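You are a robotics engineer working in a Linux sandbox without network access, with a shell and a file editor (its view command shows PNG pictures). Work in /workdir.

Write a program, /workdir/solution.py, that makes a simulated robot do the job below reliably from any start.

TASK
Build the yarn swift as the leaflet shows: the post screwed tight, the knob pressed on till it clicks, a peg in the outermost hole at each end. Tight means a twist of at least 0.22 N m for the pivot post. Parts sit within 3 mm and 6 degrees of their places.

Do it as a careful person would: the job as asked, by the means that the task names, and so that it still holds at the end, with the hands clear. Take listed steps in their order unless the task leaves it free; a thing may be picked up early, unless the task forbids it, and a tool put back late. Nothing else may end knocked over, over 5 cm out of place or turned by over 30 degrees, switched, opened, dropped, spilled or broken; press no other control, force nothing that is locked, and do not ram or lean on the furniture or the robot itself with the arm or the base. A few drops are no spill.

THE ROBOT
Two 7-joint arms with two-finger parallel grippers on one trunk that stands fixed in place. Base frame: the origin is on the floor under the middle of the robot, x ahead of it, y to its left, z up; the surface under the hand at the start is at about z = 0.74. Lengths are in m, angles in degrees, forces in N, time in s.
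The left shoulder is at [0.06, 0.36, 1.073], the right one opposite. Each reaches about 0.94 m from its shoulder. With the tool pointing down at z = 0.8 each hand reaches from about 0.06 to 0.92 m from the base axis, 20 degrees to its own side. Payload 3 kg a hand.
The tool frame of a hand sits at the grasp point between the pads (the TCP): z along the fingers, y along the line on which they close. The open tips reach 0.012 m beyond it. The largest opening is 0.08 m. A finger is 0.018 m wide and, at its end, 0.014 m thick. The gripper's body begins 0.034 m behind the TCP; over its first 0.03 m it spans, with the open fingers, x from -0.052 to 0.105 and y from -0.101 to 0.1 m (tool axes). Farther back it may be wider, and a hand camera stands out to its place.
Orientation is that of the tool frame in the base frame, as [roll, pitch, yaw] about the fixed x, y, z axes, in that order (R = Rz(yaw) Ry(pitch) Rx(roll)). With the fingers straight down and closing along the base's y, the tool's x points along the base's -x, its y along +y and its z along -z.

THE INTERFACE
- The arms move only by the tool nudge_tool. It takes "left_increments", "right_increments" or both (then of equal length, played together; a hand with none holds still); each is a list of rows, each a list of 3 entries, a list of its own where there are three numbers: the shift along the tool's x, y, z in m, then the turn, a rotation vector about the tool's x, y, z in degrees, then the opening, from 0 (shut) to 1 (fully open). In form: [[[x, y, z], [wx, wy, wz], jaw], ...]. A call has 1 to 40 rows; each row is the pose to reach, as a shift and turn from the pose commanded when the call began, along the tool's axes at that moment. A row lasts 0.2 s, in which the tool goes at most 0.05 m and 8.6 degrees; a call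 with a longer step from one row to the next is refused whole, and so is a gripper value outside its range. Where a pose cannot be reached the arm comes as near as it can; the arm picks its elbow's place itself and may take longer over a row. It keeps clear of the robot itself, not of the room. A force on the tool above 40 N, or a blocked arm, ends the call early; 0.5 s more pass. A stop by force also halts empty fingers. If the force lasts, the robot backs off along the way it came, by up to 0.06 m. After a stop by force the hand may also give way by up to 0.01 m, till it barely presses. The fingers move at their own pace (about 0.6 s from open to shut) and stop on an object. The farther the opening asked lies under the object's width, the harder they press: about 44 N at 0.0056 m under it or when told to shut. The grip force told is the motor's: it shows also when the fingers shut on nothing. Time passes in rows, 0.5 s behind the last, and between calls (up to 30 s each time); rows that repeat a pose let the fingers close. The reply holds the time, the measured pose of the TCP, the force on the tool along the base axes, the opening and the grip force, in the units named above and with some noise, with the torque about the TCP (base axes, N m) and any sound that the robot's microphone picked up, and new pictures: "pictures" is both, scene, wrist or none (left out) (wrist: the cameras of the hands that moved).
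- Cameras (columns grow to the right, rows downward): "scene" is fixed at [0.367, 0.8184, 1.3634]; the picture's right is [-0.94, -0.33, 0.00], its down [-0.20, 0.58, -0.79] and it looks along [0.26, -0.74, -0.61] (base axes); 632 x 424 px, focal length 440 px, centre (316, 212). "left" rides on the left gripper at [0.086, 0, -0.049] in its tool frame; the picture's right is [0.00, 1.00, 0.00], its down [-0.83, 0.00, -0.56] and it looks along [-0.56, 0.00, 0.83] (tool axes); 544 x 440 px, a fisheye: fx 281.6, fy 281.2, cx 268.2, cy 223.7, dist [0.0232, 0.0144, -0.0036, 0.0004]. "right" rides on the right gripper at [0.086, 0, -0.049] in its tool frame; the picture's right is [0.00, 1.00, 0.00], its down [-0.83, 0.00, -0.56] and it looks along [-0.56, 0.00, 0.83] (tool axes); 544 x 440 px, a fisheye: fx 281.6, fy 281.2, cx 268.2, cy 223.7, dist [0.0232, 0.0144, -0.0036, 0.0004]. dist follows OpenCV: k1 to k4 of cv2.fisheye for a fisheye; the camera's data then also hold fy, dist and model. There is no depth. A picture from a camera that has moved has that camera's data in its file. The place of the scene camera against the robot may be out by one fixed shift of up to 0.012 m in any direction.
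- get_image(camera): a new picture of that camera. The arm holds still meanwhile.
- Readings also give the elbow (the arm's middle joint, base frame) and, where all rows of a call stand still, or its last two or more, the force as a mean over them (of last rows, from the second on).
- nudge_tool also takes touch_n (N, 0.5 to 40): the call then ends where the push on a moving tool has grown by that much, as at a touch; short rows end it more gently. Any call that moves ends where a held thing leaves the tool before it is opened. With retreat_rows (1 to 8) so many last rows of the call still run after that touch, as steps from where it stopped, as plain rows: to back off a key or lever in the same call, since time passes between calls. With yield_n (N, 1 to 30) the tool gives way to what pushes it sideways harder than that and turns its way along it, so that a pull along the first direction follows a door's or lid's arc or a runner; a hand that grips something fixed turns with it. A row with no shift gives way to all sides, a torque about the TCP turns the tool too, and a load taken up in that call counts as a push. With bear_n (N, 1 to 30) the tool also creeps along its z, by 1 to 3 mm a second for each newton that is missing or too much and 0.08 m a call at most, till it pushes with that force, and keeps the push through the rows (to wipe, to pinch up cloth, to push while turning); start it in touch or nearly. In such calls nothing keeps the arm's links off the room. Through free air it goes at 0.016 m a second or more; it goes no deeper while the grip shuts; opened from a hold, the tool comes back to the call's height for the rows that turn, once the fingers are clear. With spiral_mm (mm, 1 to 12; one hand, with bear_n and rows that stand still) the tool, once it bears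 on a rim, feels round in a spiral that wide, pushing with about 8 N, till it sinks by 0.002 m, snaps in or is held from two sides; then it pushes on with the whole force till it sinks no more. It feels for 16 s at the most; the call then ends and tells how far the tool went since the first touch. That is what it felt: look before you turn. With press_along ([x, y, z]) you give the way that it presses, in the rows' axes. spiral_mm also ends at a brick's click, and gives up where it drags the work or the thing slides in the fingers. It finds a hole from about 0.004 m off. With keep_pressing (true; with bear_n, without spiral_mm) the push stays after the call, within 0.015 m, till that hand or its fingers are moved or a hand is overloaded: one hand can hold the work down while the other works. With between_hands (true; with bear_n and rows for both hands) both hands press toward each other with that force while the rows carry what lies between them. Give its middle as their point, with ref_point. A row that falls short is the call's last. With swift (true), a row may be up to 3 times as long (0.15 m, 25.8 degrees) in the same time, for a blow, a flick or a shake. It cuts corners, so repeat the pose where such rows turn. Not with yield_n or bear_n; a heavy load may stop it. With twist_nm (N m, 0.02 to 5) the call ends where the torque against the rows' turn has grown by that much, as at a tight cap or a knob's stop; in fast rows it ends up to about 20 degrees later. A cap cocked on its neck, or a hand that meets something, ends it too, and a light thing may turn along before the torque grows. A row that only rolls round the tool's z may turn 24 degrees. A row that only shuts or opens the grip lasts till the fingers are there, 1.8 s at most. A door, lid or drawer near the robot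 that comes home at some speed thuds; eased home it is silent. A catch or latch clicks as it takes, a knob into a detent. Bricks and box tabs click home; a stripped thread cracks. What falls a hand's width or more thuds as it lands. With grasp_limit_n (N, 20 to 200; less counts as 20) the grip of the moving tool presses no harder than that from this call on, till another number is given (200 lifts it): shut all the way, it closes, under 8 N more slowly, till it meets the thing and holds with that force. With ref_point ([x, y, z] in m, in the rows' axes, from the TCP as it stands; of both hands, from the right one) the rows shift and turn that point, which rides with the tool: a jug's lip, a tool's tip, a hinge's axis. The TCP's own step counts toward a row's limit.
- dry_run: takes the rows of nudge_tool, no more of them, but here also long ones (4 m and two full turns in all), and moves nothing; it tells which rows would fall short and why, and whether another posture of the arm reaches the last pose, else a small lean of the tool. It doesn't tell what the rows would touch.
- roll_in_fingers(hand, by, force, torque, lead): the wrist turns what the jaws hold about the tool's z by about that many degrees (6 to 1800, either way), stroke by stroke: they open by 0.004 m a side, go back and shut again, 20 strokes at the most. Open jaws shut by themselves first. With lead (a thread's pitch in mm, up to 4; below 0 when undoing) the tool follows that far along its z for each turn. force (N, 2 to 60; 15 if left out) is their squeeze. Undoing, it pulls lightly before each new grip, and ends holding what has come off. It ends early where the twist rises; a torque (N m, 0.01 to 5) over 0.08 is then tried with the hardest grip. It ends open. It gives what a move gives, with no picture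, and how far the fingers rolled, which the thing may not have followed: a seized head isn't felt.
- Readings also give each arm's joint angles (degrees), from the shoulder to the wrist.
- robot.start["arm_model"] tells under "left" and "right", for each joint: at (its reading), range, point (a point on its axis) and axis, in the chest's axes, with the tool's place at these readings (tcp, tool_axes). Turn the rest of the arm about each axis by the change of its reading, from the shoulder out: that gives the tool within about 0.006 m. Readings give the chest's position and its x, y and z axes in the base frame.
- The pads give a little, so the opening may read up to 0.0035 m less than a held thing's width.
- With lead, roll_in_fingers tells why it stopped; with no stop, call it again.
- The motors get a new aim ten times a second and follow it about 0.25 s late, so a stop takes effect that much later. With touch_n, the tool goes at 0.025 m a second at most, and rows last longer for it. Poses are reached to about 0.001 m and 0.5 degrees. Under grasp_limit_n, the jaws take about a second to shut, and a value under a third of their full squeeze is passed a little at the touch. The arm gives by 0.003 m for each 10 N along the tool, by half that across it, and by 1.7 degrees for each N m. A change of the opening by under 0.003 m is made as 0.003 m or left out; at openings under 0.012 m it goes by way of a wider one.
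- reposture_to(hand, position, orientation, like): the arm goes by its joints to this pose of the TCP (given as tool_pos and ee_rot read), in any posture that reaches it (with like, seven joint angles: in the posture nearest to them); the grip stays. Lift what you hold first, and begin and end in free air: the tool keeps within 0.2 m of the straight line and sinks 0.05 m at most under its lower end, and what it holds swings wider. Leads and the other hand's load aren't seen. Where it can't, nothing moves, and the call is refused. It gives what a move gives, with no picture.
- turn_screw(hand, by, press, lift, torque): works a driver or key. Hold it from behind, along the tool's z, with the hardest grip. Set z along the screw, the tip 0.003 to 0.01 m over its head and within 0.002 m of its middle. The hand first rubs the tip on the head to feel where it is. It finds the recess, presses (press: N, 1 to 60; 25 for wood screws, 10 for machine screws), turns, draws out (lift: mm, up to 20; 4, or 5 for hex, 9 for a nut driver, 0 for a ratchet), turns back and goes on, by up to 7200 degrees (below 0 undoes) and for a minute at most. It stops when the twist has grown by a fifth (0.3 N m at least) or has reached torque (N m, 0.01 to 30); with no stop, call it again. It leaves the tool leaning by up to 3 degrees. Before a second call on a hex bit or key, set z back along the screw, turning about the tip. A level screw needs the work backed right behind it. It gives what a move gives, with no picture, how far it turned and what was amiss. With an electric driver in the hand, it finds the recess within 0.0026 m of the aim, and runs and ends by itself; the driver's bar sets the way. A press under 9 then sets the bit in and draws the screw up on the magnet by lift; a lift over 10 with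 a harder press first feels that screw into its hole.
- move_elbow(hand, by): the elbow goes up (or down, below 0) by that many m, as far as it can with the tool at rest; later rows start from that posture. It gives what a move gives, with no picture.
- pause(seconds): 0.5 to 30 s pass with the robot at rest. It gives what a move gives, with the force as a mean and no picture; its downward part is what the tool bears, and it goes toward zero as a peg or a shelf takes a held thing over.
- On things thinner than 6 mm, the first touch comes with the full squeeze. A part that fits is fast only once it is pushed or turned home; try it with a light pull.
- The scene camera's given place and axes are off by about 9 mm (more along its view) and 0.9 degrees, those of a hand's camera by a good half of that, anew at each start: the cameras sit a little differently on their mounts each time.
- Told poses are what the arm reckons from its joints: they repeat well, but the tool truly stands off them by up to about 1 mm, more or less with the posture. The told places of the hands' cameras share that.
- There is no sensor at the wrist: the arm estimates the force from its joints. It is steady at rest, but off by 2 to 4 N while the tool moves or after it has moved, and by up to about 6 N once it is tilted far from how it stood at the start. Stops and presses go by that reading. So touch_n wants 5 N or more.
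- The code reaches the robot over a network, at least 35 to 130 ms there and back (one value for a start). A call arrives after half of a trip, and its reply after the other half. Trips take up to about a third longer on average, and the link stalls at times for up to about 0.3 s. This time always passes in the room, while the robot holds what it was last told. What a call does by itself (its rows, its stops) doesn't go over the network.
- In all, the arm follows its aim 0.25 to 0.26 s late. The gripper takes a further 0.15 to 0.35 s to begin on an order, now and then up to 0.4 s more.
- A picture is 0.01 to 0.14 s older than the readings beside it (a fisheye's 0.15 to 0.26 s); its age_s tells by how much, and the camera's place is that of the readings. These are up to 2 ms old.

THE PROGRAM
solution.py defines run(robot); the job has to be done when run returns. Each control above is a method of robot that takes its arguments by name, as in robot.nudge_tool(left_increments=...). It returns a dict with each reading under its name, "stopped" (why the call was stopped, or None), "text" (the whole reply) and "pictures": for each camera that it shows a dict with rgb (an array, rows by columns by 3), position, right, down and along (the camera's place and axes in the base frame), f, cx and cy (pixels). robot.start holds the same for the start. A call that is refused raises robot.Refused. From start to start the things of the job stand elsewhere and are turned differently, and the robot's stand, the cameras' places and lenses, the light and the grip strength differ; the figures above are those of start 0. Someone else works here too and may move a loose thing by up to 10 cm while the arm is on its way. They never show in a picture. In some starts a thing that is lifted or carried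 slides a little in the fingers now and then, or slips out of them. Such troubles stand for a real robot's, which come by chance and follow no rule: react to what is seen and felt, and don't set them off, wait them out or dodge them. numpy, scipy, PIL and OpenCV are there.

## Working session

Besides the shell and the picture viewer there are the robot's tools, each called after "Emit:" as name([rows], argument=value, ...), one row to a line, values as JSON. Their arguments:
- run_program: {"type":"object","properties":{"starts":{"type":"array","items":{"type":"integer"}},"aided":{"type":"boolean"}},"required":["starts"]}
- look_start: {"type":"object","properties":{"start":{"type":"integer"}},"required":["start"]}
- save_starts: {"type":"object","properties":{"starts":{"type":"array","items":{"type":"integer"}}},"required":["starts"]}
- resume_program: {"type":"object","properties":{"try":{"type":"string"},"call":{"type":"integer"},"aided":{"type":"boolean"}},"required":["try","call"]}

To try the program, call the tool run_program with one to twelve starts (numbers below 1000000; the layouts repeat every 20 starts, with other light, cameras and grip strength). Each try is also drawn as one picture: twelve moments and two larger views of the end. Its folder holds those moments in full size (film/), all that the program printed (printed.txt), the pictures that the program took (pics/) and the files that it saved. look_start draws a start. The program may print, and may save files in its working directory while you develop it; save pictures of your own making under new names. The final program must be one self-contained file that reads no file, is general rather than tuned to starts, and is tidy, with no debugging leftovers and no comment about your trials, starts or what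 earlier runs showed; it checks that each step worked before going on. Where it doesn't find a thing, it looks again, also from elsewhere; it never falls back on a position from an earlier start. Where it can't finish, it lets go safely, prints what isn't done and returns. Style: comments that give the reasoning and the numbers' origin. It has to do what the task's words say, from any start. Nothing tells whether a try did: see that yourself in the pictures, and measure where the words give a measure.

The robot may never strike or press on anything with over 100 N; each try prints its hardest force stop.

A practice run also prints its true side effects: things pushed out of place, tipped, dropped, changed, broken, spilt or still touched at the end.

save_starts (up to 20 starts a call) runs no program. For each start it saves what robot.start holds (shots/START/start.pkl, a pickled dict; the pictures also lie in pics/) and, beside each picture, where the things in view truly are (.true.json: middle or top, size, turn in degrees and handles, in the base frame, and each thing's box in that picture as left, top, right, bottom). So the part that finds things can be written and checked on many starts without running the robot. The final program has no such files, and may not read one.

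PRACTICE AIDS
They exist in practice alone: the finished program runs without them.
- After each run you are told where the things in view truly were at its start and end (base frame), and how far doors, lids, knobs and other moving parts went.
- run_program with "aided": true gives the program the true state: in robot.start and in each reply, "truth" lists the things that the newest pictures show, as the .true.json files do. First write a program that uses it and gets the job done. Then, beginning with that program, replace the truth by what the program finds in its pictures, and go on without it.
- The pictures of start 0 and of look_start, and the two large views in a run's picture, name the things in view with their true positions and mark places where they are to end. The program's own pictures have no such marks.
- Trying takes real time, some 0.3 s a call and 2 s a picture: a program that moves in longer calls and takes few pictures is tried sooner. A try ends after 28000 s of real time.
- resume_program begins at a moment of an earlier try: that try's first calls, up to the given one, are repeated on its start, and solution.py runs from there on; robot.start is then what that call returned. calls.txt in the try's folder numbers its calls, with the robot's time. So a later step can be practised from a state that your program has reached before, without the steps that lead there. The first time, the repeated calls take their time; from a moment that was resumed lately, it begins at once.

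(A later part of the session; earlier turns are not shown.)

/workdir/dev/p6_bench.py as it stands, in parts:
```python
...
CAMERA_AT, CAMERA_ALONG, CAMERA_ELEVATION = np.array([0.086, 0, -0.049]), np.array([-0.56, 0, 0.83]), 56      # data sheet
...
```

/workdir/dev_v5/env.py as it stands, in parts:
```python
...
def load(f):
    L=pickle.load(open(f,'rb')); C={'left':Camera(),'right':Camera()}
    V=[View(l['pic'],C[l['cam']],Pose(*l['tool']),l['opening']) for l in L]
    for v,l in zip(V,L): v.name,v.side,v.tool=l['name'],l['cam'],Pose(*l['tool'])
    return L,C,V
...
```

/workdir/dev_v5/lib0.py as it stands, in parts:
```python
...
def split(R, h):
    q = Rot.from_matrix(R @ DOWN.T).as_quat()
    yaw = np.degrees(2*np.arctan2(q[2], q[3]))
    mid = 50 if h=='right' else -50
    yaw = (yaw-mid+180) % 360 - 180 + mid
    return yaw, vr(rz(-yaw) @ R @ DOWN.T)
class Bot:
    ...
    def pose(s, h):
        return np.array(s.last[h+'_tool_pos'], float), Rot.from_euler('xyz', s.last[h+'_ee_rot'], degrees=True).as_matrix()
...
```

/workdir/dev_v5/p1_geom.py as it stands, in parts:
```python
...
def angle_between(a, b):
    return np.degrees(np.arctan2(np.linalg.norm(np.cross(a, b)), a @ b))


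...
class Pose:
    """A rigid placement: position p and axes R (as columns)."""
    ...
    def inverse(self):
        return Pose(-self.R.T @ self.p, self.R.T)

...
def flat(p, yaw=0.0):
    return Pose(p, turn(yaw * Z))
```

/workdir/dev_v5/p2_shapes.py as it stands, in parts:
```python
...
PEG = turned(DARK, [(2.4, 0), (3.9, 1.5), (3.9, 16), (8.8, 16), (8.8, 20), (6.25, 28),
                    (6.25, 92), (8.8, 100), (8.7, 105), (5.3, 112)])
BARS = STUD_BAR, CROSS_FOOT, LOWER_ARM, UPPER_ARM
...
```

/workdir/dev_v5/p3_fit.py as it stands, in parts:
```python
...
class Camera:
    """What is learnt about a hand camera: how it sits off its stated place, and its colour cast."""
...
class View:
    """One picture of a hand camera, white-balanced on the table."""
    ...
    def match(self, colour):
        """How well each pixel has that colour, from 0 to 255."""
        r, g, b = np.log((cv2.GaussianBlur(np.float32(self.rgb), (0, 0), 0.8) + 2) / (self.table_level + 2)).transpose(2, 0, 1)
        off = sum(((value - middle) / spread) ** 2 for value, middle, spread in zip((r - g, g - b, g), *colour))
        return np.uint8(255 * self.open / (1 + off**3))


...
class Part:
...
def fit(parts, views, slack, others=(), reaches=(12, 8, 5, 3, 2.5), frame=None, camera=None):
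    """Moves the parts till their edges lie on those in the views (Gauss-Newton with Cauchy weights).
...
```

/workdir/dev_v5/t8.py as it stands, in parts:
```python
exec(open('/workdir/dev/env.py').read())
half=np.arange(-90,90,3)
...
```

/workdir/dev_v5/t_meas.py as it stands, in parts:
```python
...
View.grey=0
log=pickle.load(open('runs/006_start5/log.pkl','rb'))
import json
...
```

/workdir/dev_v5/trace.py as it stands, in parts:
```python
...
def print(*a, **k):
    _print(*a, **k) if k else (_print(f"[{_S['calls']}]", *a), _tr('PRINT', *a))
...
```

Emit:
run_program(starts=[140,141,142,143,144,145,146,147,148,149,150,156], aided=true)

```text
start 140: the program ran to its end; ended at 859 s after 410 calls; force stops 0; side effects: none; picture: runs/044_start140/film.png
truly, at the start (base frame, m): studded foot bar middle [0.704, 0.068, 0.758], turned -109.0 degrees; cross foot middle [0.64, 0.278, 0.76], turned -25.0 degrees; bearing collar middle [0.507, -0.187, 0.751], turned -97.0 degrees; notched arm middle [0.726, 0.469, 0.762], turned -8.0 degrees; notched arm middle [0.717, 0.402, 0.762], turned -8.0 degrees; yarn peg middle [0.657, -0.199, 0.803], turned -97.0 degrees; yarn peg middle [0.651, -0.243, 0.803], turned -97.0 degrees; yarn peg middle [0.645, -0.288, 0.803], turned -97.0 degrees; yarn peg middle [0.639, -0.333, 0.803], turned -97.0 degrees; pivot post middle [0.556, -0.314, 0.792], turned -97.0 degrees; axle knob middle [0.499, -0.246, 0.76], turned -97.0 degrees; blue peg tray middle [0.569, -0.255, 0.751], turned -97.0 degrees; blue arm tray middle [0.716, 0.398, 0.746], turned -98.0 degrees
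truly, at the end (base frame, m): studded foot bar middle [0.643, 0.053, 0.758], turned -111.0 degrees; cross foot middle [0.642, 0.054, 0.752], turned -21.0 degrees; notched arm middle [0.643, 0.054, 0.834], turned 69.0 degrees; notched arm middle [0.643, 0.054, 0.834], turned -21.0 degrees; yarn peg middle [0.491, 0.113, 0.883], turned -68.0 degrees; yarn peg middle [0.583, -0.098, 0.883], turned -13.0 degrees; yarn peg middle [0.794, -0.006, 0.883], turned -95.0 degrees; yarn peg middle [0.702, 0.205, 0.883], turned -116.0 degrees; pivot post middle [0.643, 0.053, 0.81], turned -117.0 degrees; axle knob middle [0.643, 0.053, 0.86], turned -104.0 degrees; blue arm tray middle [0.716, 0.398, 0.746], turned -98.0 degrees
[410] The swift is built.

start 141: the program ran to its end; ended at 796 s after 392 calls; force stops 0; side effects: none; picture: runs/044_start141/film.png
truly, at the start (base frame, m): studded foot bar middle [0.606, -0.039, 0.758], turned -125.0 degrees; cross foot middle [0.577, 0.173, 0.751], turned -19.0 degrees; bearing collar middle [0.434, -0.272, 0.751], turned -103.0 degrees; notched arm middle [0.754, 0.429, 0.749], turned -13.0 degrees; notched arm middle [0.678, 0.31, 0.762], turned -13.0 degrees; yarn peg middle [0.582, -0.298, 0.803], turned -103.0 degrees; yarn peg middle [0.572, -0.341, 0.803], turned -103.0 degrees; yarn peg middle [0.562, -0.385, 0.803], turned -103.0 degrees; yarn peg middle [0.552, -0.429, 0.803], turned -103.0 degrees; pivot post middle [0.471, -0.403, 0.792], turned -103.0 degrees; axle knob middle [0.421, -0.33, 0.76], turned -103.0 degrees; blue peg tray middle [0.489, -0.346, 0.751], turned -103.0 degrees; blue arm tray middle [0.677, 0.306, 0.746], turned -103.0 degrees
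truly, at the end (base frame, m): studded foot bar middle [0.607, -0.037, 0.758], turned -127.0 degrees; cross foot middle [0.607, -0.037, 0.752], turned -36.0 degrees; bearing collar middle [0.607, -0.037, 0.819], turned -97.0 degrees; notched arm middle [0.607, -0.037, 0.834], turned 54.0 degrees; notched arm middle [0.606, -0.037, 0.834], turned -37.0 degrees; yarn peg middle [0.476, 0.06, 0.883], turned -97.0 degrees; yarn peg middle [0.51, -0.168, 0.883], turned -21.0 degrees; yarn peg middle [0.737, -0.135, 0.883], turned -2.0 degrees; yarn peg middle [0.704, 0.094, 0.883], turned -168.0 degrees; pivot post middle [0.607, -0.037, 0.81], turned -120.0 degrees; axle knob middle [0.607, -0.037, 0.86], turned -106.0 degrees; blue peg tray middle [0.489, -0.346, 0.751], turned -103.0 degrees
[392] The swift is built.

start 142: the program ran to its end; ended at 869 s after 408 calls; force stops 0; side effects: none; picture: runs/044_start142/film.png
truly, at the start (base frame, m): studded foot bar middle [0.583, 0.006, 0.758], turned -111.0 degrees; cross foot middle [0.458, 0.194, 0.759], turned -93.0 degrees; bearing collar middle [0.414, -0.24, 0.751], turned -74.0 degrees; notched arm middle [0.592, 0.493, 0.749], turned -6.0 degrees; notched arm middle [0.562, 0.337, 0.762], turned -6.0 degrees; yarn peg middle [0.556, -0.191, 0.803], turned -74.0 degrees; yarn peg middle [0.569, -0.234, 0.803], turned -74.0 degrees; yarn peg middle [0.581, -0.277, 0.803], turned -74.0 degrees; yarn peg middle [0.594, -0.321, 0.803], turned -74.0 degrees; pivot post middle [0.51, -0.337, 0.792], turned -74.0 degrees; axle knob middle [0.431, -0.298, 0.76], turned -74.0 degrees; blue peg tray middle [0.498, -0.278, 0.751], turned -74.0 degrees
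truly, at the end (base frame, m): studded foot bar middle [0.567, 0.023, 0.758], turned -111.0 degrees; cross foot middle [0.567, 0.024, 0.752], turned -21.0 degrees; bearing collar middle [0.567, 0.023, 0.819], turned -78.0 degrees; notched arm middle [0.567, 0.024, 0.834], turned 69.0 degrees; notched arm middle [0.567, 0.024, 0.834], turned -21.0 degrees; yarn peg middle [0.509, -0.129, 0.883], turned 10.0 degrees; yarn peg middle [0.624, 0.176, 0.883], turned -75.0 degrees; yarn peg middle [0.72, -0.034, 0.883], turned 22.0 degrees; yarn peg middle [0.414, 0.081, 0.883], turned -70.0 degrees; pivot post middle [0.567, 0.023, 0.81], turned -88.0 degrees; axle knob middle [0.567, 0.023, 0.86], turned -80.0 degrees; blue arm tray middle [0.562, 0.333, 0.746], turned -96.0 degrees
[408] The swift is built.

start 143: the program ran to its end; ended at 767 s after 380 calls; force stops 0; side effects: none; picture: runs/044_start143/film.png
truly, at the start (base frame, m): studded foot bar middle [0.526, -0.094, 0.758], turned -87.0 degrees; cross foot middle [0.688, 0.007, 0.759], turned 99.0 degrees; bearing collar middle [0.384, -0.412, 0.751], turned -83.0 degrees; notched arm middle [0.613, 0.271, 0.762], turned -15.0 degrees; notched arm middle [0.599, 0.173, 0.762], turned -9.0 degrees; yarn peg middle [0.531, -0.386, 0.803], turned -83.0 degrees; yarn peg middle [0.537, -0.431, 0.803], turned -83.0 degrees; yarn peg middle [0.543, -0.475, 0.803], turned -83.0 degrees; yarn peg middle [0.548, -0.52, 0.803], turned -83.0 degrees; pivot post middle [0.463, -0.523, 0.792], turned -83.0 degrees; axle knob middle [0.391, -0.472, 0.76], turned -83.0 degrees; blue peg tray middle [0.461, -0.463, 0.751], turned -83.0 degrees; blue arm tray middle [0.598, 0.169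, 0.746], turned -99.0 degrees
truly, at the end (base frame, m): studded foot bar middle [0.522, -0.097, 0.758], turned -87.0 degrees; cross foot middle [0.522, -0.097, 0.752], turned -177.0 degrees; bearing collar middle [0.523, -0.097, 0.819], turned -83.0 degrees; notched arm middle [0.522, -0.097, 0.834], turned -88.0 degrees; notched arm middle [0.522, -0.097, 0.834], turned 2.0 degrees; yarn peg middle [0.685, -0.091, 0.883], turned -133.0 degrees; yarn peg middle [0.529, -0.26, 0.883], turned -86.0 degrees; yarn peg middle [0.516, 0.066, 0.883], turned -6.0 degrees; yarn peg middle [0.359, -0.102, 0.883], turned 11.0 degrees; pivot post middle [0.522, -0.097, 0.81], turned -85.0 degrees; axle knob middle [0.522, -0.097, 0.86], turned -78.0 degrees; blue peg tray middle [0.461, -0.462, 0.751], turned -83.0 degrees
[380] The swift is built.

start 144: the program ran to its end; ended at 837 s after 409 calls; force stops 0; side effects: none; picture: runs/044_start144/film.png
truly, at the start (base frame, m): studded foot bar middle [0.681, 0.048, 0.758], turned -86.0 degrees; cross foot middle [0.624, 0.317, 0.764], turned 15.0 degrees; bearing collar middle [0.606, -0.2, 0.751], turned -79.0 degrees; notched arm middle [0.566, 0.577, 0.758], turned -148.0 degrees; notched arm middle [0.622, 0.436, 0.762], turned 6.0 degrees; yarn peg middle [0.752, -0.164, 0.803], turned -79.0 degrees; yarn peg middle [0.761, -0.208, 0.803], turned -79.0 degrees; yarn peg middle [0.769, -0.252, 0.803], turned -79.0 degrees; yarn peg middle [0.778, -0.297, 0.803], turned -79.0 degrees; pivot post middle [0.693, -0.305, 0.792], turned -79.0 degrees; axle knob middle [0.618, -0.259, 0.76], turned -79.0 degrees; blue arm tray middle [0.623, 0.432, 0.746], turned -84.0 degrees
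truly, at the end (base frame, m): studded foot bar middle [0.65, 0.034, 0.758], turned -88.0 degrees; cross foot middle [0.65, 0.034, 0.752], turned 1.0 degrees; bearing collar middle [0.651, 0.034, 0.819], turned -83.0 degrees; notched arm middle [0.651, 0.034, 0.834], turned 91.0 degrees; notched arm middle [0.651, 0.033, 0.834], turned 1.0 degrees; yarn peg middle [0.654, -0.129, 0.883], turned -122.0 degrees; yarn peg middle [0.488, 0.031, 0.883], turned 17.0 degrees; yarn peg middle [0.647, 0.197, 0.883], turned -108.0 degrees; yarn peg middle [0.814, 0.037, 0.883], turned -88.0 degrees; pivot post middle [0.65, 0.034, 0.81], turned -73.0 degrees; axle knob middle [0.65, 0.034, 0.858], turned -77.0 degrees; blue arm tray middle [0.623, 0.432, 0.746], turned -84.0 degrees
[409] The swift is built.

start 145: the program ran to its end; ended at 773 s after 378 calls; force stops 0; side effects: none; picture: runs/044_start145/film.png
truly, at the start (base frame, m): studded foot bar middle [0.568, -0.068, 0.758], turned -110.0 degrees; cross foot middle [0.527, 0.163, 0.751], turned -20.0 degrees; bearing collar middle [0.429, -0.306, 0.751], turned -105.0 degrees; notched arm middle [0.709, 0.375, 0.762], turned -17.0 degrees; notched arm middle [0.689, 0.31, 0.762], turned -17.0 degrees; yarn peg middle [0.576, -0.338, 0.803], turned -105.0 degrees; yarn peg middle [0.564, -0.382, 0.803], turned -105.0 degrees; yarn peg middle [0.552, -0.425, 0.803], turned -105.0 degrees; yarn peg middle [0.541, -0.469, 0.803], turned -105.0 degrees; pivot post middle [0.46, -0.439, 0.792], turned -105.0 degrees; axle knob middle [0.413, -0.364, 0.76], turned -105.0 degrees; blue peg tray middle [0.481, -0.383, 0.751], turned -105.0 degrees
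truly, at the end (base frame, m): studded foot bar middle [0.567, -0.069, 0.758], turned -110.0 degrees; cross foot middle [0.567, -0.069, 0.752], turned -20.0 degrees; bearing collar middle [0.567, -0.069, 0.819], turned -99.0 degrees; notched arm middle [0.566, -0.069, 0.834], turned -111.0 degrees; notched arm middle [0.566, -0.069, 0.834], turned -21.0 degrees; yarn peg middle [0.508, -0.221, 0.883], turned -22.0 degrees; yarn peg middle [0.719, -0.127, 0.883], turned 12.0 degrees; yarn peg middle [0.414, -0.011, 0.883], turned -96.0 degrees; yarn peg middle [0.624, 0.083, 0.883], turned -144.0 degrees; pivot post middle [0.567, -0.069, 0.81], turned -118.0 degrees; axle knob middle [0.567, -0.069, 0.86], turned -99.0 degrees; blue peg tray middle [0.481, -0.383, 0.751], turned -105.0 degrees
[378] The swift is built.

start 146: the program ran to its end; ended at 784 s after 383 calls; force stops 0; side effects: none; picture: runs/044_start146/film.png
truly, at the start (base frame, m): studded foot bar middle [0.52, 0.018, 0.758], turned -94.0 degrees; cross foot middle [0.36, 0.021, 0.751], turned 68.0 degrees; bearing collar middle [0.383, -0.312, 0.751], turned -85.0 degrees; notched arm middle [0.492, 0.383, 0.762], turned 7.0 degrees; notched arm middle [0.5, 0.316, 0.762], turned 7.0 degrees; yarn peg middle [0.531, -0.291, 0.803], turned -85.0 degrees; yarn peg middle [0.535, -0.336, 0.803], turned -85.0 degrees; yarn peg middle [0.539, -0.381, 0.803], turned -85.0 degrees; yarn peg middle [0.543, -0.426, 0.803], turned -85.0 degrees; pivot post middle [0.458, -0.426, 0.792], turned -85.0 degrees; axle knob middle [0.388, -0.372, 0.76], turned -85.0 degrees; yarn swift leaflet middle [0.827, -0.036, 0.873], turned -93.0 degrees; blue peg tray middle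 [0.458, -0.366, 0.751], turned -85.0 degrees; blue arm tray middle [0.5, 0.312, 0.746], turned -83.0 degrees
truly, at the end (base frame, m): studded foot bar middle [0.519, 0.022, 0.758], turned -106.0 degrees; cross foot middle [0.519, 0.022, 0.752], turned -15.0 degrees; notched arm middle [0.519, 0.022, 0.834], turned -106.0 degrees; notched arm middle [0.519, 0.022, 0.834], turned -16.0 degrees; yarn peg middle [0.474, -0.135, 0.883], turned -1.0 degrees; yarn peg middle [0.362, 0.067, 0.883], turned -80.0 degrees; yarn peg middle [0.675, -0.022, 0.883], turned 29.0 degrees; yarn peg middle [0.563, 0.178, 0.883], turned -61.0 degrees; pivot post middle [0.519, 0.022, 0.81], turned -108.0 degrees; axle knob middle [0.519, 0.022, 0.86], turned -85.0 degrees; blue peg tray middle [0.457, -0.366, 0.751], turned -85.0 degrees; blue arm tray middle [0.5, 0.312, 0.746], turned -83.0 degrees
[383] The swift is built.

start 147: the program ran to its end; ended at 858 s after 401 calls; force stops 0; side effects: none; picture: runs/044_start147/film.png
truly, at the start (base frame, m): studded foot bar middle [0.606, 0.12, 0.758], turned -97.0 degrees; cross foot middle [0.649, 0.328, 0.758], turned 7.0 degrees; bearing collar middle [0.477, -0.149, 0.751], turned -100.0 degrees; notched arm middle [0.533, 0.622, 0.757], turned -15.0 degrees; notched arm middle [0.567, 0.465, 0.762], turned 3.0 degrees; yarn peg middle [0.627, -0.166, 0.803], turned -100.0 degrees; yarn peg middle [0.619, -0.211, 0.803], turned -100.0 degrees; yarn peg middle [0.612, -0.255, 0.803], turned -100.0 degrees; yarn peg middle [0.604, -0.299, 0.803], turned -100.0 degrees; pivot post middle [0.522, -0.278, 0.792], turned -100.0 degrees; axle knob middle [0.467, -0.208, 0.76], turned -100.0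 degrees; blue peg tray middle [0.537, -0.22, 0.751], turned -100.0 degrees; yarn swift leaflet middle [0.932, 0.138, 0.873], turned -96.0 degrees; blue arm tray middle [0.567, 0.461, 0.746], turned -87.0 degrees
truly, at the end (base frame, m): studded foot bar middle [0.603, 0.106, 0.758], turned -98.0 degrees; cross foot middle [0.603, 0.106, 0.752], turned -7.0 degrees; notched arm middle [0.602, 0.106, 0.834], turned -97.0 degrees; notched arm middle [0.602, 0.106, 0.834], turned -8.0 degrees; yarn peg middle [0.623, 0.268, 0.883], turned -152.0 degrees; yarn peg middle [0.764, 0.085, 0.883], turned -156.0 degrees; yarn peg middle [0.441, 0.128, 0.883], turned -52.0 degrees; yarn peg middle [0.581, -0.055, 0.883], turned -16.0 degrees; pivot post middle [0.603, 0.106, 0.81], turned -122.0 degrees; axle knob middle [0.603, 0.106, 0.86], turned -95.0 degrees; blue arm tray middle [0.567, 0.461, 0.746], turned -87.0 degrees
[401] The swift is built.

start 148: the program ran to its end; ended at 789 s after 375 calls; force stops 0; side effects: none; picture: runs/044_start148/film.png
truly, at the start (base frame, m): studded foot bar middle [0.586, 0.071, 0.758], turned -102.0 degrees; cross foot middle [0.502, 0.177, 0.751], turned -75.0 degrees; bearing collar middle [0.44, -0.188, 0.751], turned -104.0 degrees; notched arm middle [0.681, 0.511, 0.762], turned 151.0 degrees; notched arm middle [0.63, 0.404, 0.762], turned -10.0 degrees; yarn peg middle [0.588, -0.217, 0.803], turned -104.0 degrees; yarn peg middle [0.577, -0.261, 0.803], turned -104.0 degrees; yarn peg middle [0.566, -0.304, 0.803], turned -104.0 degrees; yarn peg middle [0.555, -0.348, 0.803], turned -104.0 degrees; pivot post middle [0.474, -0.32, 0.792], turned -104.0 degrees; axle knob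 middle [0.426, -0.246, 0.76], turned -104.0 degrees; blue peg tray middle [0.494, -0.263, 0.751], turned -104.0 degrees; blue arm tray middle [0.629, 0.4, 0.746], turned -100.0 degrees; yarn swift leaflet middle [0.907, -0.024, 0.873], turned -102.0 degrees
truly, at the end (base frame, m): studded foot bar middle [0.585, 0.073, 0.758], turned -103.0 degrees; cross foot middle [0.585, 0.073, 0.752], turned -13.0 degrees; notched arm middle [0.586, 0.074, 0.834], turned 77.0 degrees; notched arm middle [0.586, 0.073, 0.834], turned -13.0 degrees; yarn peg middle [0.427, 0.111, 0.883], turned -103.0 degrees; yarn peg middle [0.548, -0.085, 0.883], turned -20.0 degrees; yarn peg middle [0.744, 0.035, 0.883], turned -49.0 degrees; yarn peg middle [0.623, 0.232, 0.883], turned -105.0 degrees; pivot post middle [0.585, 0.073, 0.81], turned -111.0 degrees; axle knob middle [0.585, 0.073, 0.86], turned -101.0 degrees; blue arm tray middle [0.629, 0.4, 0.746], turned -100.0 degrees
[375] The swift is built.

start 149: the program ran to its end; ended at 820 s after 403 calls; force stops 0; side effects: none; picture: runs/044_start149/film.png
truly, at the start (base frame, m): studded foot bar middle [0.479, 0.105, 0.758], turned -101.0 degrees; cross foot middle [0.458, 0.303, 0.764], turned -159.0 degrees; bearing collar middle [0.419, -0.184, 0.751], turned -75.0 degrees; notched arm middle [0.432, 0.525, 0.749], turned -164.0 degrees; notched arm middle [0.449, 0.396, 0.762], turned 15.0 degrees; yarn peg middle [0.562, -0.139, 0.803], turned -75.0 degrees; yarn peg middle [0.573, -0.183, 0.803], turned -75.0 degrees; yarn peg middle [0.585, -0.226, 0.803], turned -75.0 degrees; yarn peg middle [0.596, -0.27, 0.803], turned -75.0 degrees; pivot post middle [0.512, -0.284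, 0.792], turned -75.0 degrees; axle knob middle [0.434, -0.242, 0.76], turned -75.0 degrees; blue peg tray middle [0.502, -0.224, 0.751], turned -75.0 degrees; yarn swift leaflet middle [0.832, 0.133, 0.873], turned -79.0 degrees; blue arm tray middle [0.45, 0.392, 0.746], turned -75.0 degrees
truly, at the end (base frame, m): studded foot bar middle [0.478, 0.105, 0.758], turned -102.0 degrees; cross foot middle [0.478, 0.105, 0.752], turned 168.0 degrees; notched arm middle [0.478, 0.106, 0.834], turned 77.0 degrees; notched arm middle [0.478, 0.105, 0.834], turned -13.0 degrees; yarn peg middle [0.442, -0.053, 0.883], turned -164.0 degrees; yarn peg middle [0.32, 0.143, 0.883], turned -75.0 degrees; yarn peg middle [0.514, 0.264, 0.883], turned -70.0 degrees; yarn peg middle [0.637, 0.068, 0.883], turned 9.0 degrees; pivot post middle [0.478, 0.105, 0.81], turned -80.0 degrees; axle knob middle [0.478, 0.105, 0.86], turned -73.0 degrees; blue arm tray middle [0.45, 0.392, 0.746], turned -75.0 degrees
[403] The swift is built.

start 150: the program ran to its end; ended at 847 s after 397 calls; force stops 0; side effects: none; picture: runs/044_start150/film.png
truly, at the start (base frame, m): studded foot bar middle [0.734, 0.08, 0.758], turned -106.0 degrees; cross foot middle [0.68, 0.186, 0.758], turned -101.0 degrees; bearing collar middle [0.559, -0.191, 0.751], turned -117.0 degrees; notched arm middle [0.857, 0.333, 0.762], turned -10.0 degrees; notched arm middle [0.819, 0.398, 0.762], turned -7.0 degrees; yarn peg middle [0.696, -0.252, 0.803], turned -117.0 degrees; yarn peg middle [0.676, -0.292, 0.803], turned -117.0 degrees; yarn peg middle [0.656, -0.332, 0.803], turned -117.0 degrees; yarn peg middle [0.636, -0.372, 0.803], turned -117.0 degrees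; pivot post middle [0.563, -0.327, 0.792], turned -117.0 degrees; axle knob middle [0.532, -0.244, 0.76], turned -117.0 degrees; blue peg tray middle [0.595, -0.276, 0.751], turned -117.0 degrees
truly, at the end (base frame, m): studded foot bar middle [0.675, 0.006, 0.758], turned -170.0 degrees; cross foot middle [0.675, 0.006, 0.752], turned 100.0 degrees; bearing collar middle [0.675, 0.006, 0.819], turned -112.0 degrees; notched arm middle [0.675, 0.006, 0.834], turned 10.0 degrees; notched arm middle [0.675, 0.006, 0.834], turned -81.0 degrees; yarn peg middle [0.702, -0.155, 0.883], turned -123.0 degrees; yarn peg middle [0.648, 0.167, 0.883], turned -153.0 degrees; yarn peg middle [0.515, -0.022, 0.883], turned -35.0 degrees; yarn peg middle [0.836, 0.034, 0.883], turned -158.0 degrees; pivot post middle [0.675, 0.006, 0.81], turned -124.0 degrees; axle knob middle [0.675, 0.006, 0.86], turned -112.0 degrees
[397] The swift is built.

start 156: the program ran to its end; ended at 771 s after 376 calls; force stops 0; side effects: none; picture: runs/044_start156/film.png
truly, at the start (base frame, m): studded foot bar middle [0.564, 0.057, 0.758], turned -101.0 degrees; cross foot middle [0.7, 0.256, 0.763], turned 9.0 degrees; bearing collar middle [0.451, -0.235, 0.751], turned -80.0 degrees; notched arm middle [0.616, 0.511, 0.758], turned 164.0 degrees; notched arm middle [0.64, 0.374, 0.762], turned -8.0 degrees; yarn peg middle [0.598, -0.202, 0.803], turned -80.0 degrees; yarn peg middle [0.606, -0.246, 0.803], turned -80.0 degrees; yarn peg middle [0.614, -0.29, 0.803], turned -80.0 degrees; yarn peg middle [0.621, -0.335, 0.803], turned -80.0 degrees; pivot post middle [0.536, -0.342, 0.792], turned -80.0 degrees; axle knob middle [0.462, -0.294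, 0.76], turned -80.0 degrees; blue peg tray middle [0.531, -0.282, 0.751], turned -80.0 degrees; blue arm tray middle [0.639, 0.37, 0.746], turned -98.0 degrees; yarn swift leaflet middle [0.949, -0.003, 0.873], turned -101.0 degrees
truly, at the end (base frame, m): studded foot bar middle [0.562, 0.06, 0.758], turned -103.0 degrees; cross foot middle [0.562, 0.06, 0.752], turned -12.0 degrees; notched arm middle [0.562, 0.061, 0.834], turned 78.0 degrees; notched arm middle [0.562, 0.06, 0.834], turned -12.0 degrees; yarn peg middle [0.597, 0.22, 0.883], turned -73.0 degrees; yarn peg middle [0.721, 0.025, 0.883], turned 19.0 degrees; yarn peg middle [0.403, 0.095, 0.883], turned -82.0 degrees; yarn peg middle [0.527, -0.099, 0.883], turned 3.0 degrees; pivot post middle [0.562, 0.06, 0.81], turned -83.0 degrees; axle knob middle [0.562, 0.06, 0.86], turned -74.0 degrees; blue arm tray middle [0.639, 0.37, 0.746], turned -98.0 degrees
[376] The swift is built.
```

```bash
cd /workdir; for s in 140 141 142 143 144 145 146 147 148 149 150 156; do f=$(find runs/044_start$s -name trace.txt | head -1); echo "$s $(grep -E "TILT" $f | sed -E 's/.*TILT (\[[^]]*\]) r ([0-9.]*) z [0-9.]* across ([0-9]*)/\1 r\2 a\3/' | tr '\n' '|') sinks $(awk '/choose_grip peg/{p=1} p' $f | grep -c sink)"; done; f=$(find runs/044_start144 -name trace.txt | head -1); awk '/choose_grip knob/{p=1} p' $f | grep -vE "choose_grip|hop" | cut -c1-190 | head -60
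```

```text
140 [0.0, 0.0] r163.4 a60|[0.0, 0.0] r164.0 a150|[0.0, 0.0] r162.5 a1|[0.0, 0.0] r162.9 a1| sinks 4
141 [0.0, 0.0] r163.0 a1|[0.0, 0.0] r163.2 a180|[0.0, 0.0] r163.0 a1|[0.0, 0.0] r163.6 a0| sinks 4
142 [0.0, 0.0] r162.7 a0|[0.0, 0.0] r162.7 a180|[0.0, 0.0] r162.7 a0|[0.0, 0.0] r164.0 a1| sinks 4
143 [0.0, 0.0] r162.2 a15|[0.0, 2.0] r162.2 a1|[0.0, 0.0] r163.2 a179|[0.0, 0.0] r162.0 a1| sinks 4
144 [0.0, 0.0] r164.1 a135|[0.0, 0.0] r163.0 a15|[10.5, 1.5] r162.1 a179|[0.0, 1.0] r163.0 a0| sinks 5
145 [0.0, 0.0] r162.1 a1|[0.0, 0.0] r163.3 a180|[0.0, 0.0] r162.3 a0|[0.0, 0.0] r162.7 a0| sinks 4
146 [0.0, 0.0] r163.0 a1|[0.0, 0.0] r162.8 a180|[0.0, 0.0] r163.0 a1|[0.0, 0.0] r163.3 a1| sinks 4
147 [0.0, 0.0] r163.5 a0|[0.0, 0.0] r162.4 a1|[0.0, 0.0] r162.5 a1|[0.0, 0.0] r162.5 a0| sinks 4
148 [0.0, 0.0] r162.7 a31|[0.0, 0.0] r162.3 a180|[0.0, 0.0] r163.2 a0|[0.0, 0.0] r163.5 a0| sinks 4
149 [0.0, 0.0] r163.2 a1|[0.0, 0.0] r163.2 a179|[0.0, 0.0] r162.3 a0|[0.0, 0.0] r163.8 a179| sinks 4
150 [2.0, 0.0] r162.6 a120|[0.0, 0.0] r163.1 a1|[0.0, 0.0] r162.8 a180|[0.0, 0.0] r162.3 a1| sinks 4
156 [0.0, 0.0] r162.8 a0|[0.0, 0.0] r162.8 a180|[0.0, 0.0] r162.6 a1|[0.0, 0.0] r163.2 a1| sinks 4
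[296 t609 c73] fit#42 pick<add [50] True KNOB [ 617.8 -259.2  744.8] y-0.2 up[-0.2 -0. ] 0.93
[298 t614 c73] reach_down err [-0.1  0.2 -0.3]
[299 t615 c73] grasp knob at [ 617.6 -259.   766.5] y179.5 up[-0.1  0.1] opening 26.2 grip [-0.1 -0.  21.7] y90.0 up[0.1 0.1] j [ -1.2  34.6  10.3 121.3 -13.6  25.2  20.2]
[302 t621 c74] fit#43 check_grip<g [51] True KNOB [649.8  34.4 880.9] y91.2 up[-0.8 -0.1] 0.94
[302 t621 c74] check_grip opening 26.2 grip [-0.4  0.4 21.8] y90.0 up[ 0.6 -0. ]
[302 t621 c74] fit#44 track_arms<track [51] True POST [650.1  34.1 762.9] y-88.5 up[ 0.1 -0. ] 0.00 0.00 1.00 0.96
[308 t628 c74] sink short 1.5 lag 1.5 err [0.2 0.3] [650.2  33.9 866.8] y-178.5 up[-0.7 -0.1] j [ 19.4  43.8  17.9  86.4 -15.2  52.8  40.4] F [ 1.  -3.4  2.6]
[312 t632 c75] fit#45 track_arms<track [52] True POST [650.5  34.  763. ] y-88.5 up[-0.1 -0.1] 0.00 0.00 1.00 0.95
[312 t632 c75] fit#46 sits<g [52] 0.94 KNOB [650.4  33.4 845.3] y-88.5 up[-1.8  0.6] 0.94
[312 t632 c75] sits knob True goal [650.3  33.9 844.5] y-88.5 up[0. 0.]
[315 t643 c76] fit#47 track_arms<track [53] True POST [649.8  34.  763.8] y-88.5 up[-0.1 -0.1] 0.00 0.00 1.00 0.95 0.96
[315 t643 c76] fit#48 sits<g [53] 0.88 KNOB [650.1  33.5 845.5] y-88.5 up[-0.8  0.9] 0.88
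[315 t643 c76] sits knob True goal [649.7  33.9 844.5] y-88.5 up[0. 0.]
[322 t652 c76] nudge_tool ['heard: snap'] None
[326 t688 c100] fit#49 pick<add [54] True PEG [ 777.1 -297.3  747.1] y-4.7 up[-0.3 -0.3] 0.91
[328 t694 c100] reach_down err [0.1 0.2 0.1]
[329 t695 c100] grasp peg at [ 776.8 -297.6  829.1] y-124.8 up[13.6 20.1] opening 12.9 grip [34.8 -0.  74.3] y90.0 up[-24.2   0. ] j [-10.3  44.1  15.3  96.9  22.2  27.5 -74.4]
[332 t702 c101] fit#50 check_grip<g [55] True PEG [813.3  38.9 868.2] y136.4 up[-0.7 -0.2] 0.99
[332 t702 c101] check_grip opening 12.9 grip [33.4  0.4 74.1] y89.9 up[-23.6   0.3]
[332 t702 c101] fit#51 track_arms<track [55] True POST [649.9  34.  762.9] y-88.3 up[0.1 0. ] 0.00 0.00 1.00 1.00 0.00
[337 t708 c102] sink short -0.4 lag -0.4 err [ 0.1 -0. ] [813.6  37.9 911.8] y-133.7 up[16.1 17.2] j [ 23.   58.1   6.4  59.4   4.9  40.  -24.1] F [ 0.1 -0.4  1.1]
[338 t708 c102] TILT [0.0, 0.0] r 164.1 z 0.887 across 135
[341 t711 c102] fit#52 track_arms<track [56] True POST [650.   34.  762.9] y-88.6 up[0.1 0. ] 0.00 0.00 1.00 1.00 0.00
[341 t711 c102] fit#53 sits<g [56] 0.99 PEG [813.2  38.4 827.5] y-88.4 up[-0.7 -0.8] 0.99
[341 t711 c102] sits peg True goal [813.1  38.4 827. ] y-88.4 up[0. 0.]
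[343 t725 c112] fit#54 pick<add [57] True PEG [ 768.6 -253.1  747.3] y2.8 up[-0.3 -0.3] 0.91
[345 t730 c112] reach_down err [-0.2  0.  -0.5]
[346 t732 c113] grasp peg at [ 768.  -253.5  828.8] y-132.5 up[ 9.8 11. ] opening 12.9 grip [20.9 -0.  78.8] y90.0 up[-14.7   0. ] j [  3.3  42.9   4.9  95.9  12.9  30.7 -51.5]
[349 t739 c114] fit#55 check_grip<g [58] True PEG [645.6 197.4 867.9] y106.9 up[-1.5 -0.4] 0.97
[349 t739 c114] check_grip opening 12.9 grip [19.7  0.2 78.3] y90.0 up[-13.6  -0.1]
[349 t739 c114] fit#56 track_arms<track [58] True POST [650.7  33.8 763. ] y-88.7 up[0. 0.] 0.87 0.33 0.99 0.97 1.00 1.00
[354 t745 c114] sink short -0.2 lag -0.2 err [-0.5  0.1] [647.  197.  911.6] y-163.5 up[13.   3.8] j [46.8 52.8 -3.5 64.7 -4.9 50.7 31.3] F [0.5 0.5 0.9]
[355 t745 c114] TILT [0.0, 0.0] r 163.0 z 0.886 across 15
[358 t748 c114] fit#57 track_arms<track [59] True POST [650.6  34.  762.8] y-88.5 up[-0.   0.1] 0.93 0.13 0.99 0.95 1.00 0.99
[358 t748 c114] fit#58 sits<g [59] 1.0 PEG [646.8 197.2 827.8] y-88.6 up[-0.9 -0.1] 1.00
[358 t748 c114] sits peg True goal [646.7 197.1 827. ] y-88.6 up[0. 0.]
[360 t754 c117] fit#59 pick<add [60] True PEG [ 751.1 -164.7  747.5] y-0.7 up[-0.  -0.1] 0.88
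[362 t760 c117] reach_down err [-0.7 -0.1 -0.4]
[363 t761 c117] grasp peg at [ 750.3 -165.   829.1] y-135.4 up[0.1 0.1] opening 12.9 grip [-0.3  0.  81.6] y90.0 up[-0.2 -0. ] j [ 16.   46.9  -0.3  84.7   0.3  48.3 -29.1]
[366 t767 c117] fit#60 check_grip<g [61] True PEG [ 655.  -129.1  868.2] y91.6 up[-1.4  0.2] 0.94
[366 t767 c117] check_grip opening 12.9 grip [-0.8  0.2 80.9] y90.0 up[1.1 0.1]
[366 t767 c118] fit#61 track_arms<track [61] True POST [650.3  34.3 763. ] y-88.5 up[-0.1 -0.2] 0.91 0.33 0.94 0.99 1.00 1.00 0.00
[371 t773 c118] sink short 1.8 lag 1.8 err [ 0.9 -0.2] [ 655.6 -129.3  913.7] y-178.7 up[-0.9 -0. ] j [ 27.5  26.6  -6.9 105.9   4.5  48.7  16.9] F [ 0.1 -3.2  1.9]
[372 t773 c118] TILT [10.5, 1.5] r 162.1 z 0.887 across 179
[376 t777 c118] fit#62 track_arms<track [62] True POST [650.9  34.5 762.7] y-88.3 up[-0.2 -0.2] 1.00 0.20 0.94 0.99 1.00 0.98 0.00
[376 t777 c118] fit#63 sits<g [62] 0.99 PEG [ 654.5 -128.9  827.5] y-88.5 up[-0.5 -0.1] 0.99
[376 t777 c118] sits peg True goal [ 654.9 -128.7  827. ] y-88.5 up[0. 0.]
[378 t781 c120] fit#64 pick<add [63] True PEG [ 760.4 -208.4  747.2] y-5.6 up[-0.4  0. ] 0.84
[380 t786 c120] reach_down err [-0.4  0.8 -0.4]
[381 t788 c120] grasp peg at [ 759.4 -207.6  828.7] y174.5 up[-0.1  0. ] opening 12.9 grip [-0.6  0.  81.5] y90.0 up[ 0.1 -0. ] j [18.5 47.  -7.7 84.9  7.5 48.7 13.7]
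[384 t796 c121] fit#65 check_grip<g [64] True PEG [487.3  30.6 869.2] y-178.9 up[ 0. -1.] 0.94
[384 t796 c121] check_grip opening 12.9 grip [-1.2  0.8 80.2] y90.0 up[ 1. -0.]
[384 t796 c121] fit#66 track_arms<track [64] True POST [650.7  33.4 762.8] y-88.5 up[-0.2 -0.2] 0.88 0.27 0.99 0.94 1.00 0.00 1.00 0.00
[389 t802 c121] sink short 2.0 lag 2.0 err [-0.4  1.1] [487.8  30.1 913.2] y-88.4 up[ 0.  -1.1] j [ 32.3  17.9  10.5 120.   -5.8  43.2 -45. ] F [ 0.1 -2.8  3.1]
[392 t806 c121] fit#67 check_grip<g [65] True PEG [487.5  29.1 867.9] y-178.4 up[-0.1 -0. ] 0.92
[392 t806 c121] check_grip opening 12.9 grip [-0.7  0.4 80.3] y90.0 up[ 1.1 -0. ]
[392 t806 c122] fit#68 track_arms<track [65] True POST [650.9  33.5 762.7] y-88.6 up[-0.1 -0.1] 0.94 0.27 0.99 0.93 1.00 0.00 1.00 0.00
[397 t812 c122] nudge_tool ['heard: pop'] None
[397 t812 c122] sink short -0.6 lag -0.6 err [-0.4  0.1] [488.7  30.2 910.7] y-88.9 up[ 0.  -1.1] j [ 34.7  18.    7.9 120.   -4.8  42.9 -45.3] F [ 1.6 -2.2 -0.2]
[398 t812 c122] TILT [0.0, 1.0] r 163.0 z 0.885 across 0
```

```bash
cd /workdir; f=$(find runs/044_start144 -name trace.txt | head -1); awk -F'[][ ]' '$2>=397' $f | cut -c1-190; grep -c "heard: pop" runs/04[24]_*/trace.txt runs/03[1]_*/trace.txt 2>/dev/null | grep -v ":0"; ls runs/044_start144; sed -n 385,400p runs/044_start144/calls.txt
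```

```text
[397 t812 c122] nudge_tool ['heard: pop'] None
[397 t812 c122] sink short -0.6 lag -0.6 err [-0.4  0.1] [488.7  30.2 910.7] y-88.9 up[ 0.  -1.1] j [ 34.7  18.    7.9 120.   -4.8  42.9 -45.3] F [ 1.6 -2.2 -0.2]
[398 t812 c122] TILT [0.0, 1.0] r 163.0 z 0.885 across 0
[399 t814 c122] nudge_tool ['heard: snap'] None
[401 t816 c122] fit#69 track_arms<track [66] True POST [651.   33.2 762.8] y-88.8 up[-0.1 -0. ] 0.93 0.27 0.97 0.96 0.75 0.00 1.00 0.00
[401 t816 c122] fit#70 sits<g [66] 0.98 PEG [488.3  29.9 828. ] y-88.8 up[-0.  -0.6] 0.98
[401 t816 c122] sits peg True goal [487.9  29.9 827. ] y-88.8 up[0. 0.]
[402 t821 c122] hop right [ 540.4 -620.2 1058.5] j [ -4.6   0.6 -23.9 119.8   0.6  59.7 -28.7]
[403 t824 c122] hop left [ 632.3  133.9 1035. ] j [  8.3  11.9  12.8 109.8   3.   55.2 -59.9]
[405 t828 c122] hop left [ 555.8   -3.6 1034.5] j [ 28.1  11.8   9.9 109.8  -8.9  55.6  63.8]
[406 t828 c123] fit#71 track_arms<track [67, 68] True POST [650.2  33.3 763.2] y-88.5 up[0.1 0.1] 0.98 0.27 0.98 0.97 0.89 0.99 0.91 0.98 0.96
[406 t828 c123] fit#72 sits<g [67, 68] 0.96 KNOB [650.4  33.3 842.8] y-88.5 up[-1.3  0.1] 0.96
[406 t828 c123] sits knob True goal [650.3  33.5 844.5] y-88.5 up[0. 0.]
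[406 t828 c123] fit#73 track_arms<track [67, 68] True POST [650.2  33.3 763.2] y-88.5 up[0.1 0.1] 0.98 0.27 0.98 0.97 0.90 0.99 0.91 0.98 0.96
[406 t828 c123] fit#74 sits<g [67, 68] 0.99 PEG [814.3  36.3 827. ] y-88.8 up[-0.2  0.1] 0.99
[406 t828 c123] sits peg True goal [813.3  36.9 827. ] y-88.8 up[0. 0.]
[406 t828 c123] fit#75 track_arms<track [67, 68] True POST [650.2  33.3 763.2] y-88.5 up[0.1 0.1] 0.98 0.27 0.98 0.97 0.90 0.99 0.91 0.98 0.96
[406 t828 c123] fit#76 sits<g [67, 68] 0.98 PEG [ 654.1 -129.8  827.3] y-88.8 up[-0.2  0.3] 0.98
[406 t828 c123] sits peg True goal [ 653.7 -129.5  827. ] y-88.8 up[0. 0.]
[406 t828 c123] fit#77 track_arms<track [67, 68] True POST [650.2  33.3 763.2] y-88.5 up[0.1 0.1] 0.98 0.27 0.98 0.97 0.90 0.99 0.91 0.98 0.96
[406 t828 c123] fit#78 sits<g [67, 68] 0.94 PEG [646.8 196.8 827.4] y-88.8 up[-0.   0.1] 0.94
[406 t828 c123] sits peg True goal [646.9 196.4 827. ] y-88.8 up[0. 0.]
[406 t828 c124] fit#79 track_arms<track [67, 68] True POST [650.2  33.3 763.2] y-88.5 up[0.1 0.1] 0.98 0.27 0.98 0.97 0.90 0.99 0.91 0.98 0.96
[406 t828 c124] fit#80 sits<g [67, 68] 0.95 PEG [487.6  30.4 827.4] y-88.8 up[0. 0.] 0.95
[406 t828 c124] sits peg True goal [487.3  30.  827. ] y-88.8 up[0. 0.]
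[407 t834 c124] hop left [ 538.7  620.3 1060.2] j [ -2.9   0.2 -25.6 120.    0.   59.8 -28.5]
[409 t837 c124] PRINT The swift is built.
runs/042_start149/trace.txt:1
runs/044_start144/trace.txt:1
calls.txt
film
film.png
log.pkl
pics
printed.txt
solution.py
trace.txt
385 798.3 s nudge_tool
386 799.3 s nudge_tool
387 800.3 s nudge_tool
388 801.3 s nudge_tool
389 802.3 s nudge_tool
390 804.5 s nudge_tool
391 806.0 s nudge_tool
392 806.1 s get_image
393 808.2 s nudge_tool
394 809.2 s nudge_tool
395 810.2 s nudge_tool
396 811.2 s nudge_tool
397 812.2 s nudge_tool
398 812.3 s get_image
399 813.7 s nudge_tool
400 815.7 s nudge_tool
```

```bash
cd /workdir; cat dev/raw.py; cat dev/env.py | head -30; ls runs/044_start144/pics | tail -8
```

```text
# views of an untraced run, from its pics folder
exec(open('/workdir/dev/state.py').read())
import json
class Raw:
    def __init__(s,run):
        run='/workdir/runs/'+run
        s.calls=[int(l.split()[0]) for l in open(run+'/calls.txt') if 'get_image' in l]
        f=sorted(glob.glob(run+'/pics/*.png'),key=lambda f:int(f.split('/')[-1].split('_')[0])); s.files=f[len(f)-len(s.calls):]
        s.b=Builder(R0); s.C={a.side:a.camera for a in s.b.arms}
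        for a in s.b.arms: a.aim=a.pose=a.rest
        cache=run+'/cal.pk'; b=s.b
        if not os.path.exists(cache):
            V=[s.view(c) for c in s.calls[:20]]; rest=iter(V[8:])
            b.identify(V[:8]); b.look=lambda *a,**k:[next(rest)]; b.calibrate(V[:8]); del b.look
            pickle.dump(({k:(c.mount.p,c.mount.R,c.tint) for k,c in s.C.items()},[(t.pose.p,t.pose.R) for t in b.things],b.table),open(cache,'wb'))
        cams,poses,b.table=pickle.load(open(cache,'rb'))
        for k,(p,R,t) in cams.items(): s.C[k].mount,s.C[k].tint,s.C[k].calibrated=Pose(p,R),t,True
        for t,p in zip(b.things,poses): t.pose=Pose(*p)
    def view(s,call,opening=.08):
        f=s.files[s.calls.index(call)]; j=json.load(open(f[:-3]+'json')); j['rgb']=cv2.imread(f)[...,::-1]
        cam=Pose(j['position'],Rotation.from_matrix(np.column_stack([j['right'],j['down'],j['along']])).as_matrix())
        rel=Pose(CAMERA_AT,Rotation.from_matrix(np.column_stack([[0,1,0],[-.83,0,-.56],[-.56,0,.83]])).as_matrix())
        return View(j,s.C[f.split('_')[-1][:-4]],cam@rel.inverse(),opening)
    def views(s,a,b): return [s.view(c) for c in s.calls if a<=c<=b]
    def finish(s,centre,foot_yaw,arm_yaw):
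        b=s.b
        for p in b.things:
            if p.shape in RESTS: p.handled,p.home=True,p.pose
        b.built={p:SEATS[p.shape] for p in (b.stud_bar,b.cross_foot,b.post,b.collar,b.lower_arm,b.upper_arm,b.knob)}
        b.built[b.post]=flat((0,0,0)); b.built.update(zip(b.pegs,PEG_SEATS)); b.screwing=3; b.sounds.append('heard snap')
        b.foot_yaw,b.arm_yaw=foot_yaw,arm_yaw; b.arrange(centre); return b
def pegs(b): return '\n'.join(f"   {'B' if p in b.built else ' '} {p.pose and p.pose([0,0,.056])*1000} up {p.pose and p.pose.R[:,2]*100} {p.support:.2f}" for p in b.pegs)
import glob,os,time
for f in sorted(glob.glob('/workdir/dev/p[0-9]_*.py'))+['/workdir/dev/dbg.py']:
    exec(compile(open(f).read(),f,'exec'))
def things_of(L):
    T=[]
    for l in L:
        tr=l['truth']; tr=tr['things'] if isinstance(tr,dict) else tr
        for t in tr:
            if not any(u['name']==t['name'] and np.allclose(u['centre'],t['centre'],atol=.003) for u in T): T.append(t)
    return T
DATA=sorted(glob.glob('/workdir/data/s*.pkl'))
def load(f):
    L=pickle.load(open(f,'rb')); C={'left':Camera(),'right':Camera()}
    V=[View(l['pic'],C[l['cam']],Pose(*l['tool']),l['opening']) for l in L]
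    for v,l in zip(V,L): v.name,v.side,v.tool=l['name'],l['cam'],Pose(*l['tool'])
    return L,C,V
def tray_part(t):
    c=[*t['centre'][:2],.74]
    return Part(ARM_TRAY,flat(c,t['yaw']+90)) if 'arm tray' in t['name'] else Part(PEG_TRAY,flat(c,t['yaw']+90))
def load_cal(f):
    M=pickle.load(open('/workdir/data/mounts.pk','rb'))
    L=pickle.load(open(f,'rb')); C={'left':Camera(),'right':Camera()}
    for s in C: C[s].mount=Pose(*M[f,s]); C[s].calibrated=True
    V=[View(l['pic'],C[l['cam']],Pose(*l['tool']),l['opening']) for l in L]
    for v,l in zip(V,L): v.name,v.side,v.tool=l['name'],l['cam'],Pose(*l['tool'])
    return L,C,V
443_right.json
443_right.png
446_right.json
446_right.png
449_left.json
449_left.png
451_left.json
451_left.png
```

```bash
cd /workdir; cat > dev/t51.py <<'E'
exec(open('/workdir/dev/env.py').read())
import json,re,pickle
np.set_printoptions(precision=2, suppress=True, linewidth=200)
def pic(run, call, C, opening=.0129):
    calls=[int(l.split()[0]) for l in open(run+'/calls.txt') if 'get_image' in l]
    f=sorted(glob.glob(run+'/pics/*.png'),key=lambda f:int(f.split('/')[-1].split('_')[0])); f=f[calls.index(call)-len(calls)]
    j=json.load(open(f[:-3]+'json')); j['rgb']=cv2.imread(f)[...,::-1]
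    cam=Pose(j['position'],Rotation.from_matrix(np.column_stack([j['right'],j['down'],j['along']])).as_matrix())
    rel=Pose(CAMERA_AT,Rotation.from_matrix(np.column_stack([[0,1,0],[-.83,0,-.56],[-.56,0,.83]])).as_matrix())
    return View(j,C[f.split('_')[-1][:-4]],cam@rel.inverse(),opening), cam@rel.inverse()
out=[]
for run in sorted(glob.glob('runs/04[24]_*')):
    L=pickle.load(open(run+'/log.pkl','rb')); C={}
    for k,(p,R,t) in L['cams'].items(): C[k]=Camera(); C[k].mount,C[k].tint,C[k].calibrated=Pose(p,R),t,True
    for l in open(run+'/trace.txt'):
        m=re.search(r'fit#(\d+) track_arms',l)
        if m: ft=L['fits'][int(m[1])]
        m=re.match(r'\[(\d+) .*TILT \[(.*), (.*)\] r',l)
        if m:
            v,tool=pic(run,int(m[1]),C); parts=[Part(globals()[n],Pose(p,R)) for n,p,R in ft['parts']]
            arms=[p for p in parts if p.shape in BARS]; others=[p for p in parts if p not in arms]+[Part(PEG,flat(tool.p-.082*Z))]
            p0=arms[0].pose; hole=p0.inverse()(np.r_[tool.p[:2],.843])
            s=fit(arms,[v],(1,1,1,3,3,1),others,frame=Pose(p0.p))
            out.append((max(float(m[2]),float(m[3])), angle_between(arms[0].pose.R[:,2],Z), (.843-arms[0].pose(hole)[2])*1e3, s, int(run[5:8]), int(run[-3:])))
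out=np.array(out); print(out[out[:,0]>0.6]); o=out[out[:,0]<=.6]; print(len(o), o.mean(0), o.std(0), o.max(0), o.min(0))
E
python dev/t51.py
```

```text
[[  9.5    3.11   7.77   0.96  42.   140.  ]
 [  3.5    1.06  -3.44   0.93  42.   140.  ]
 [  2.     0.54  -2.44   0.95  42.   142.  ]
 [  9.5    3.43   8.92   0.99  42.   143.  ]
 [ 15.5    5.26  12.86   0.84  42.   149.  ]
 [  2.     0.9   -2.25   0.97  44.   143.  ]
 [ 10.5    3.61   9.1    0.96  44.   144.  ]
 [  1.     0.31  -1.52   0.94  44.   144.  ]
 [  2.     0.49   1.07   0.95  44.   150.  ]]
87 [  0.01   0.38   0.31   0.95  43.01 146.13] [0.05 0.29 0.74 0.04 1.   4.33] [  0.5    2.17   5.96   1.    44.   156.  ] [  0.     0.03  -1.75   0.81  42.   140.  ]
```

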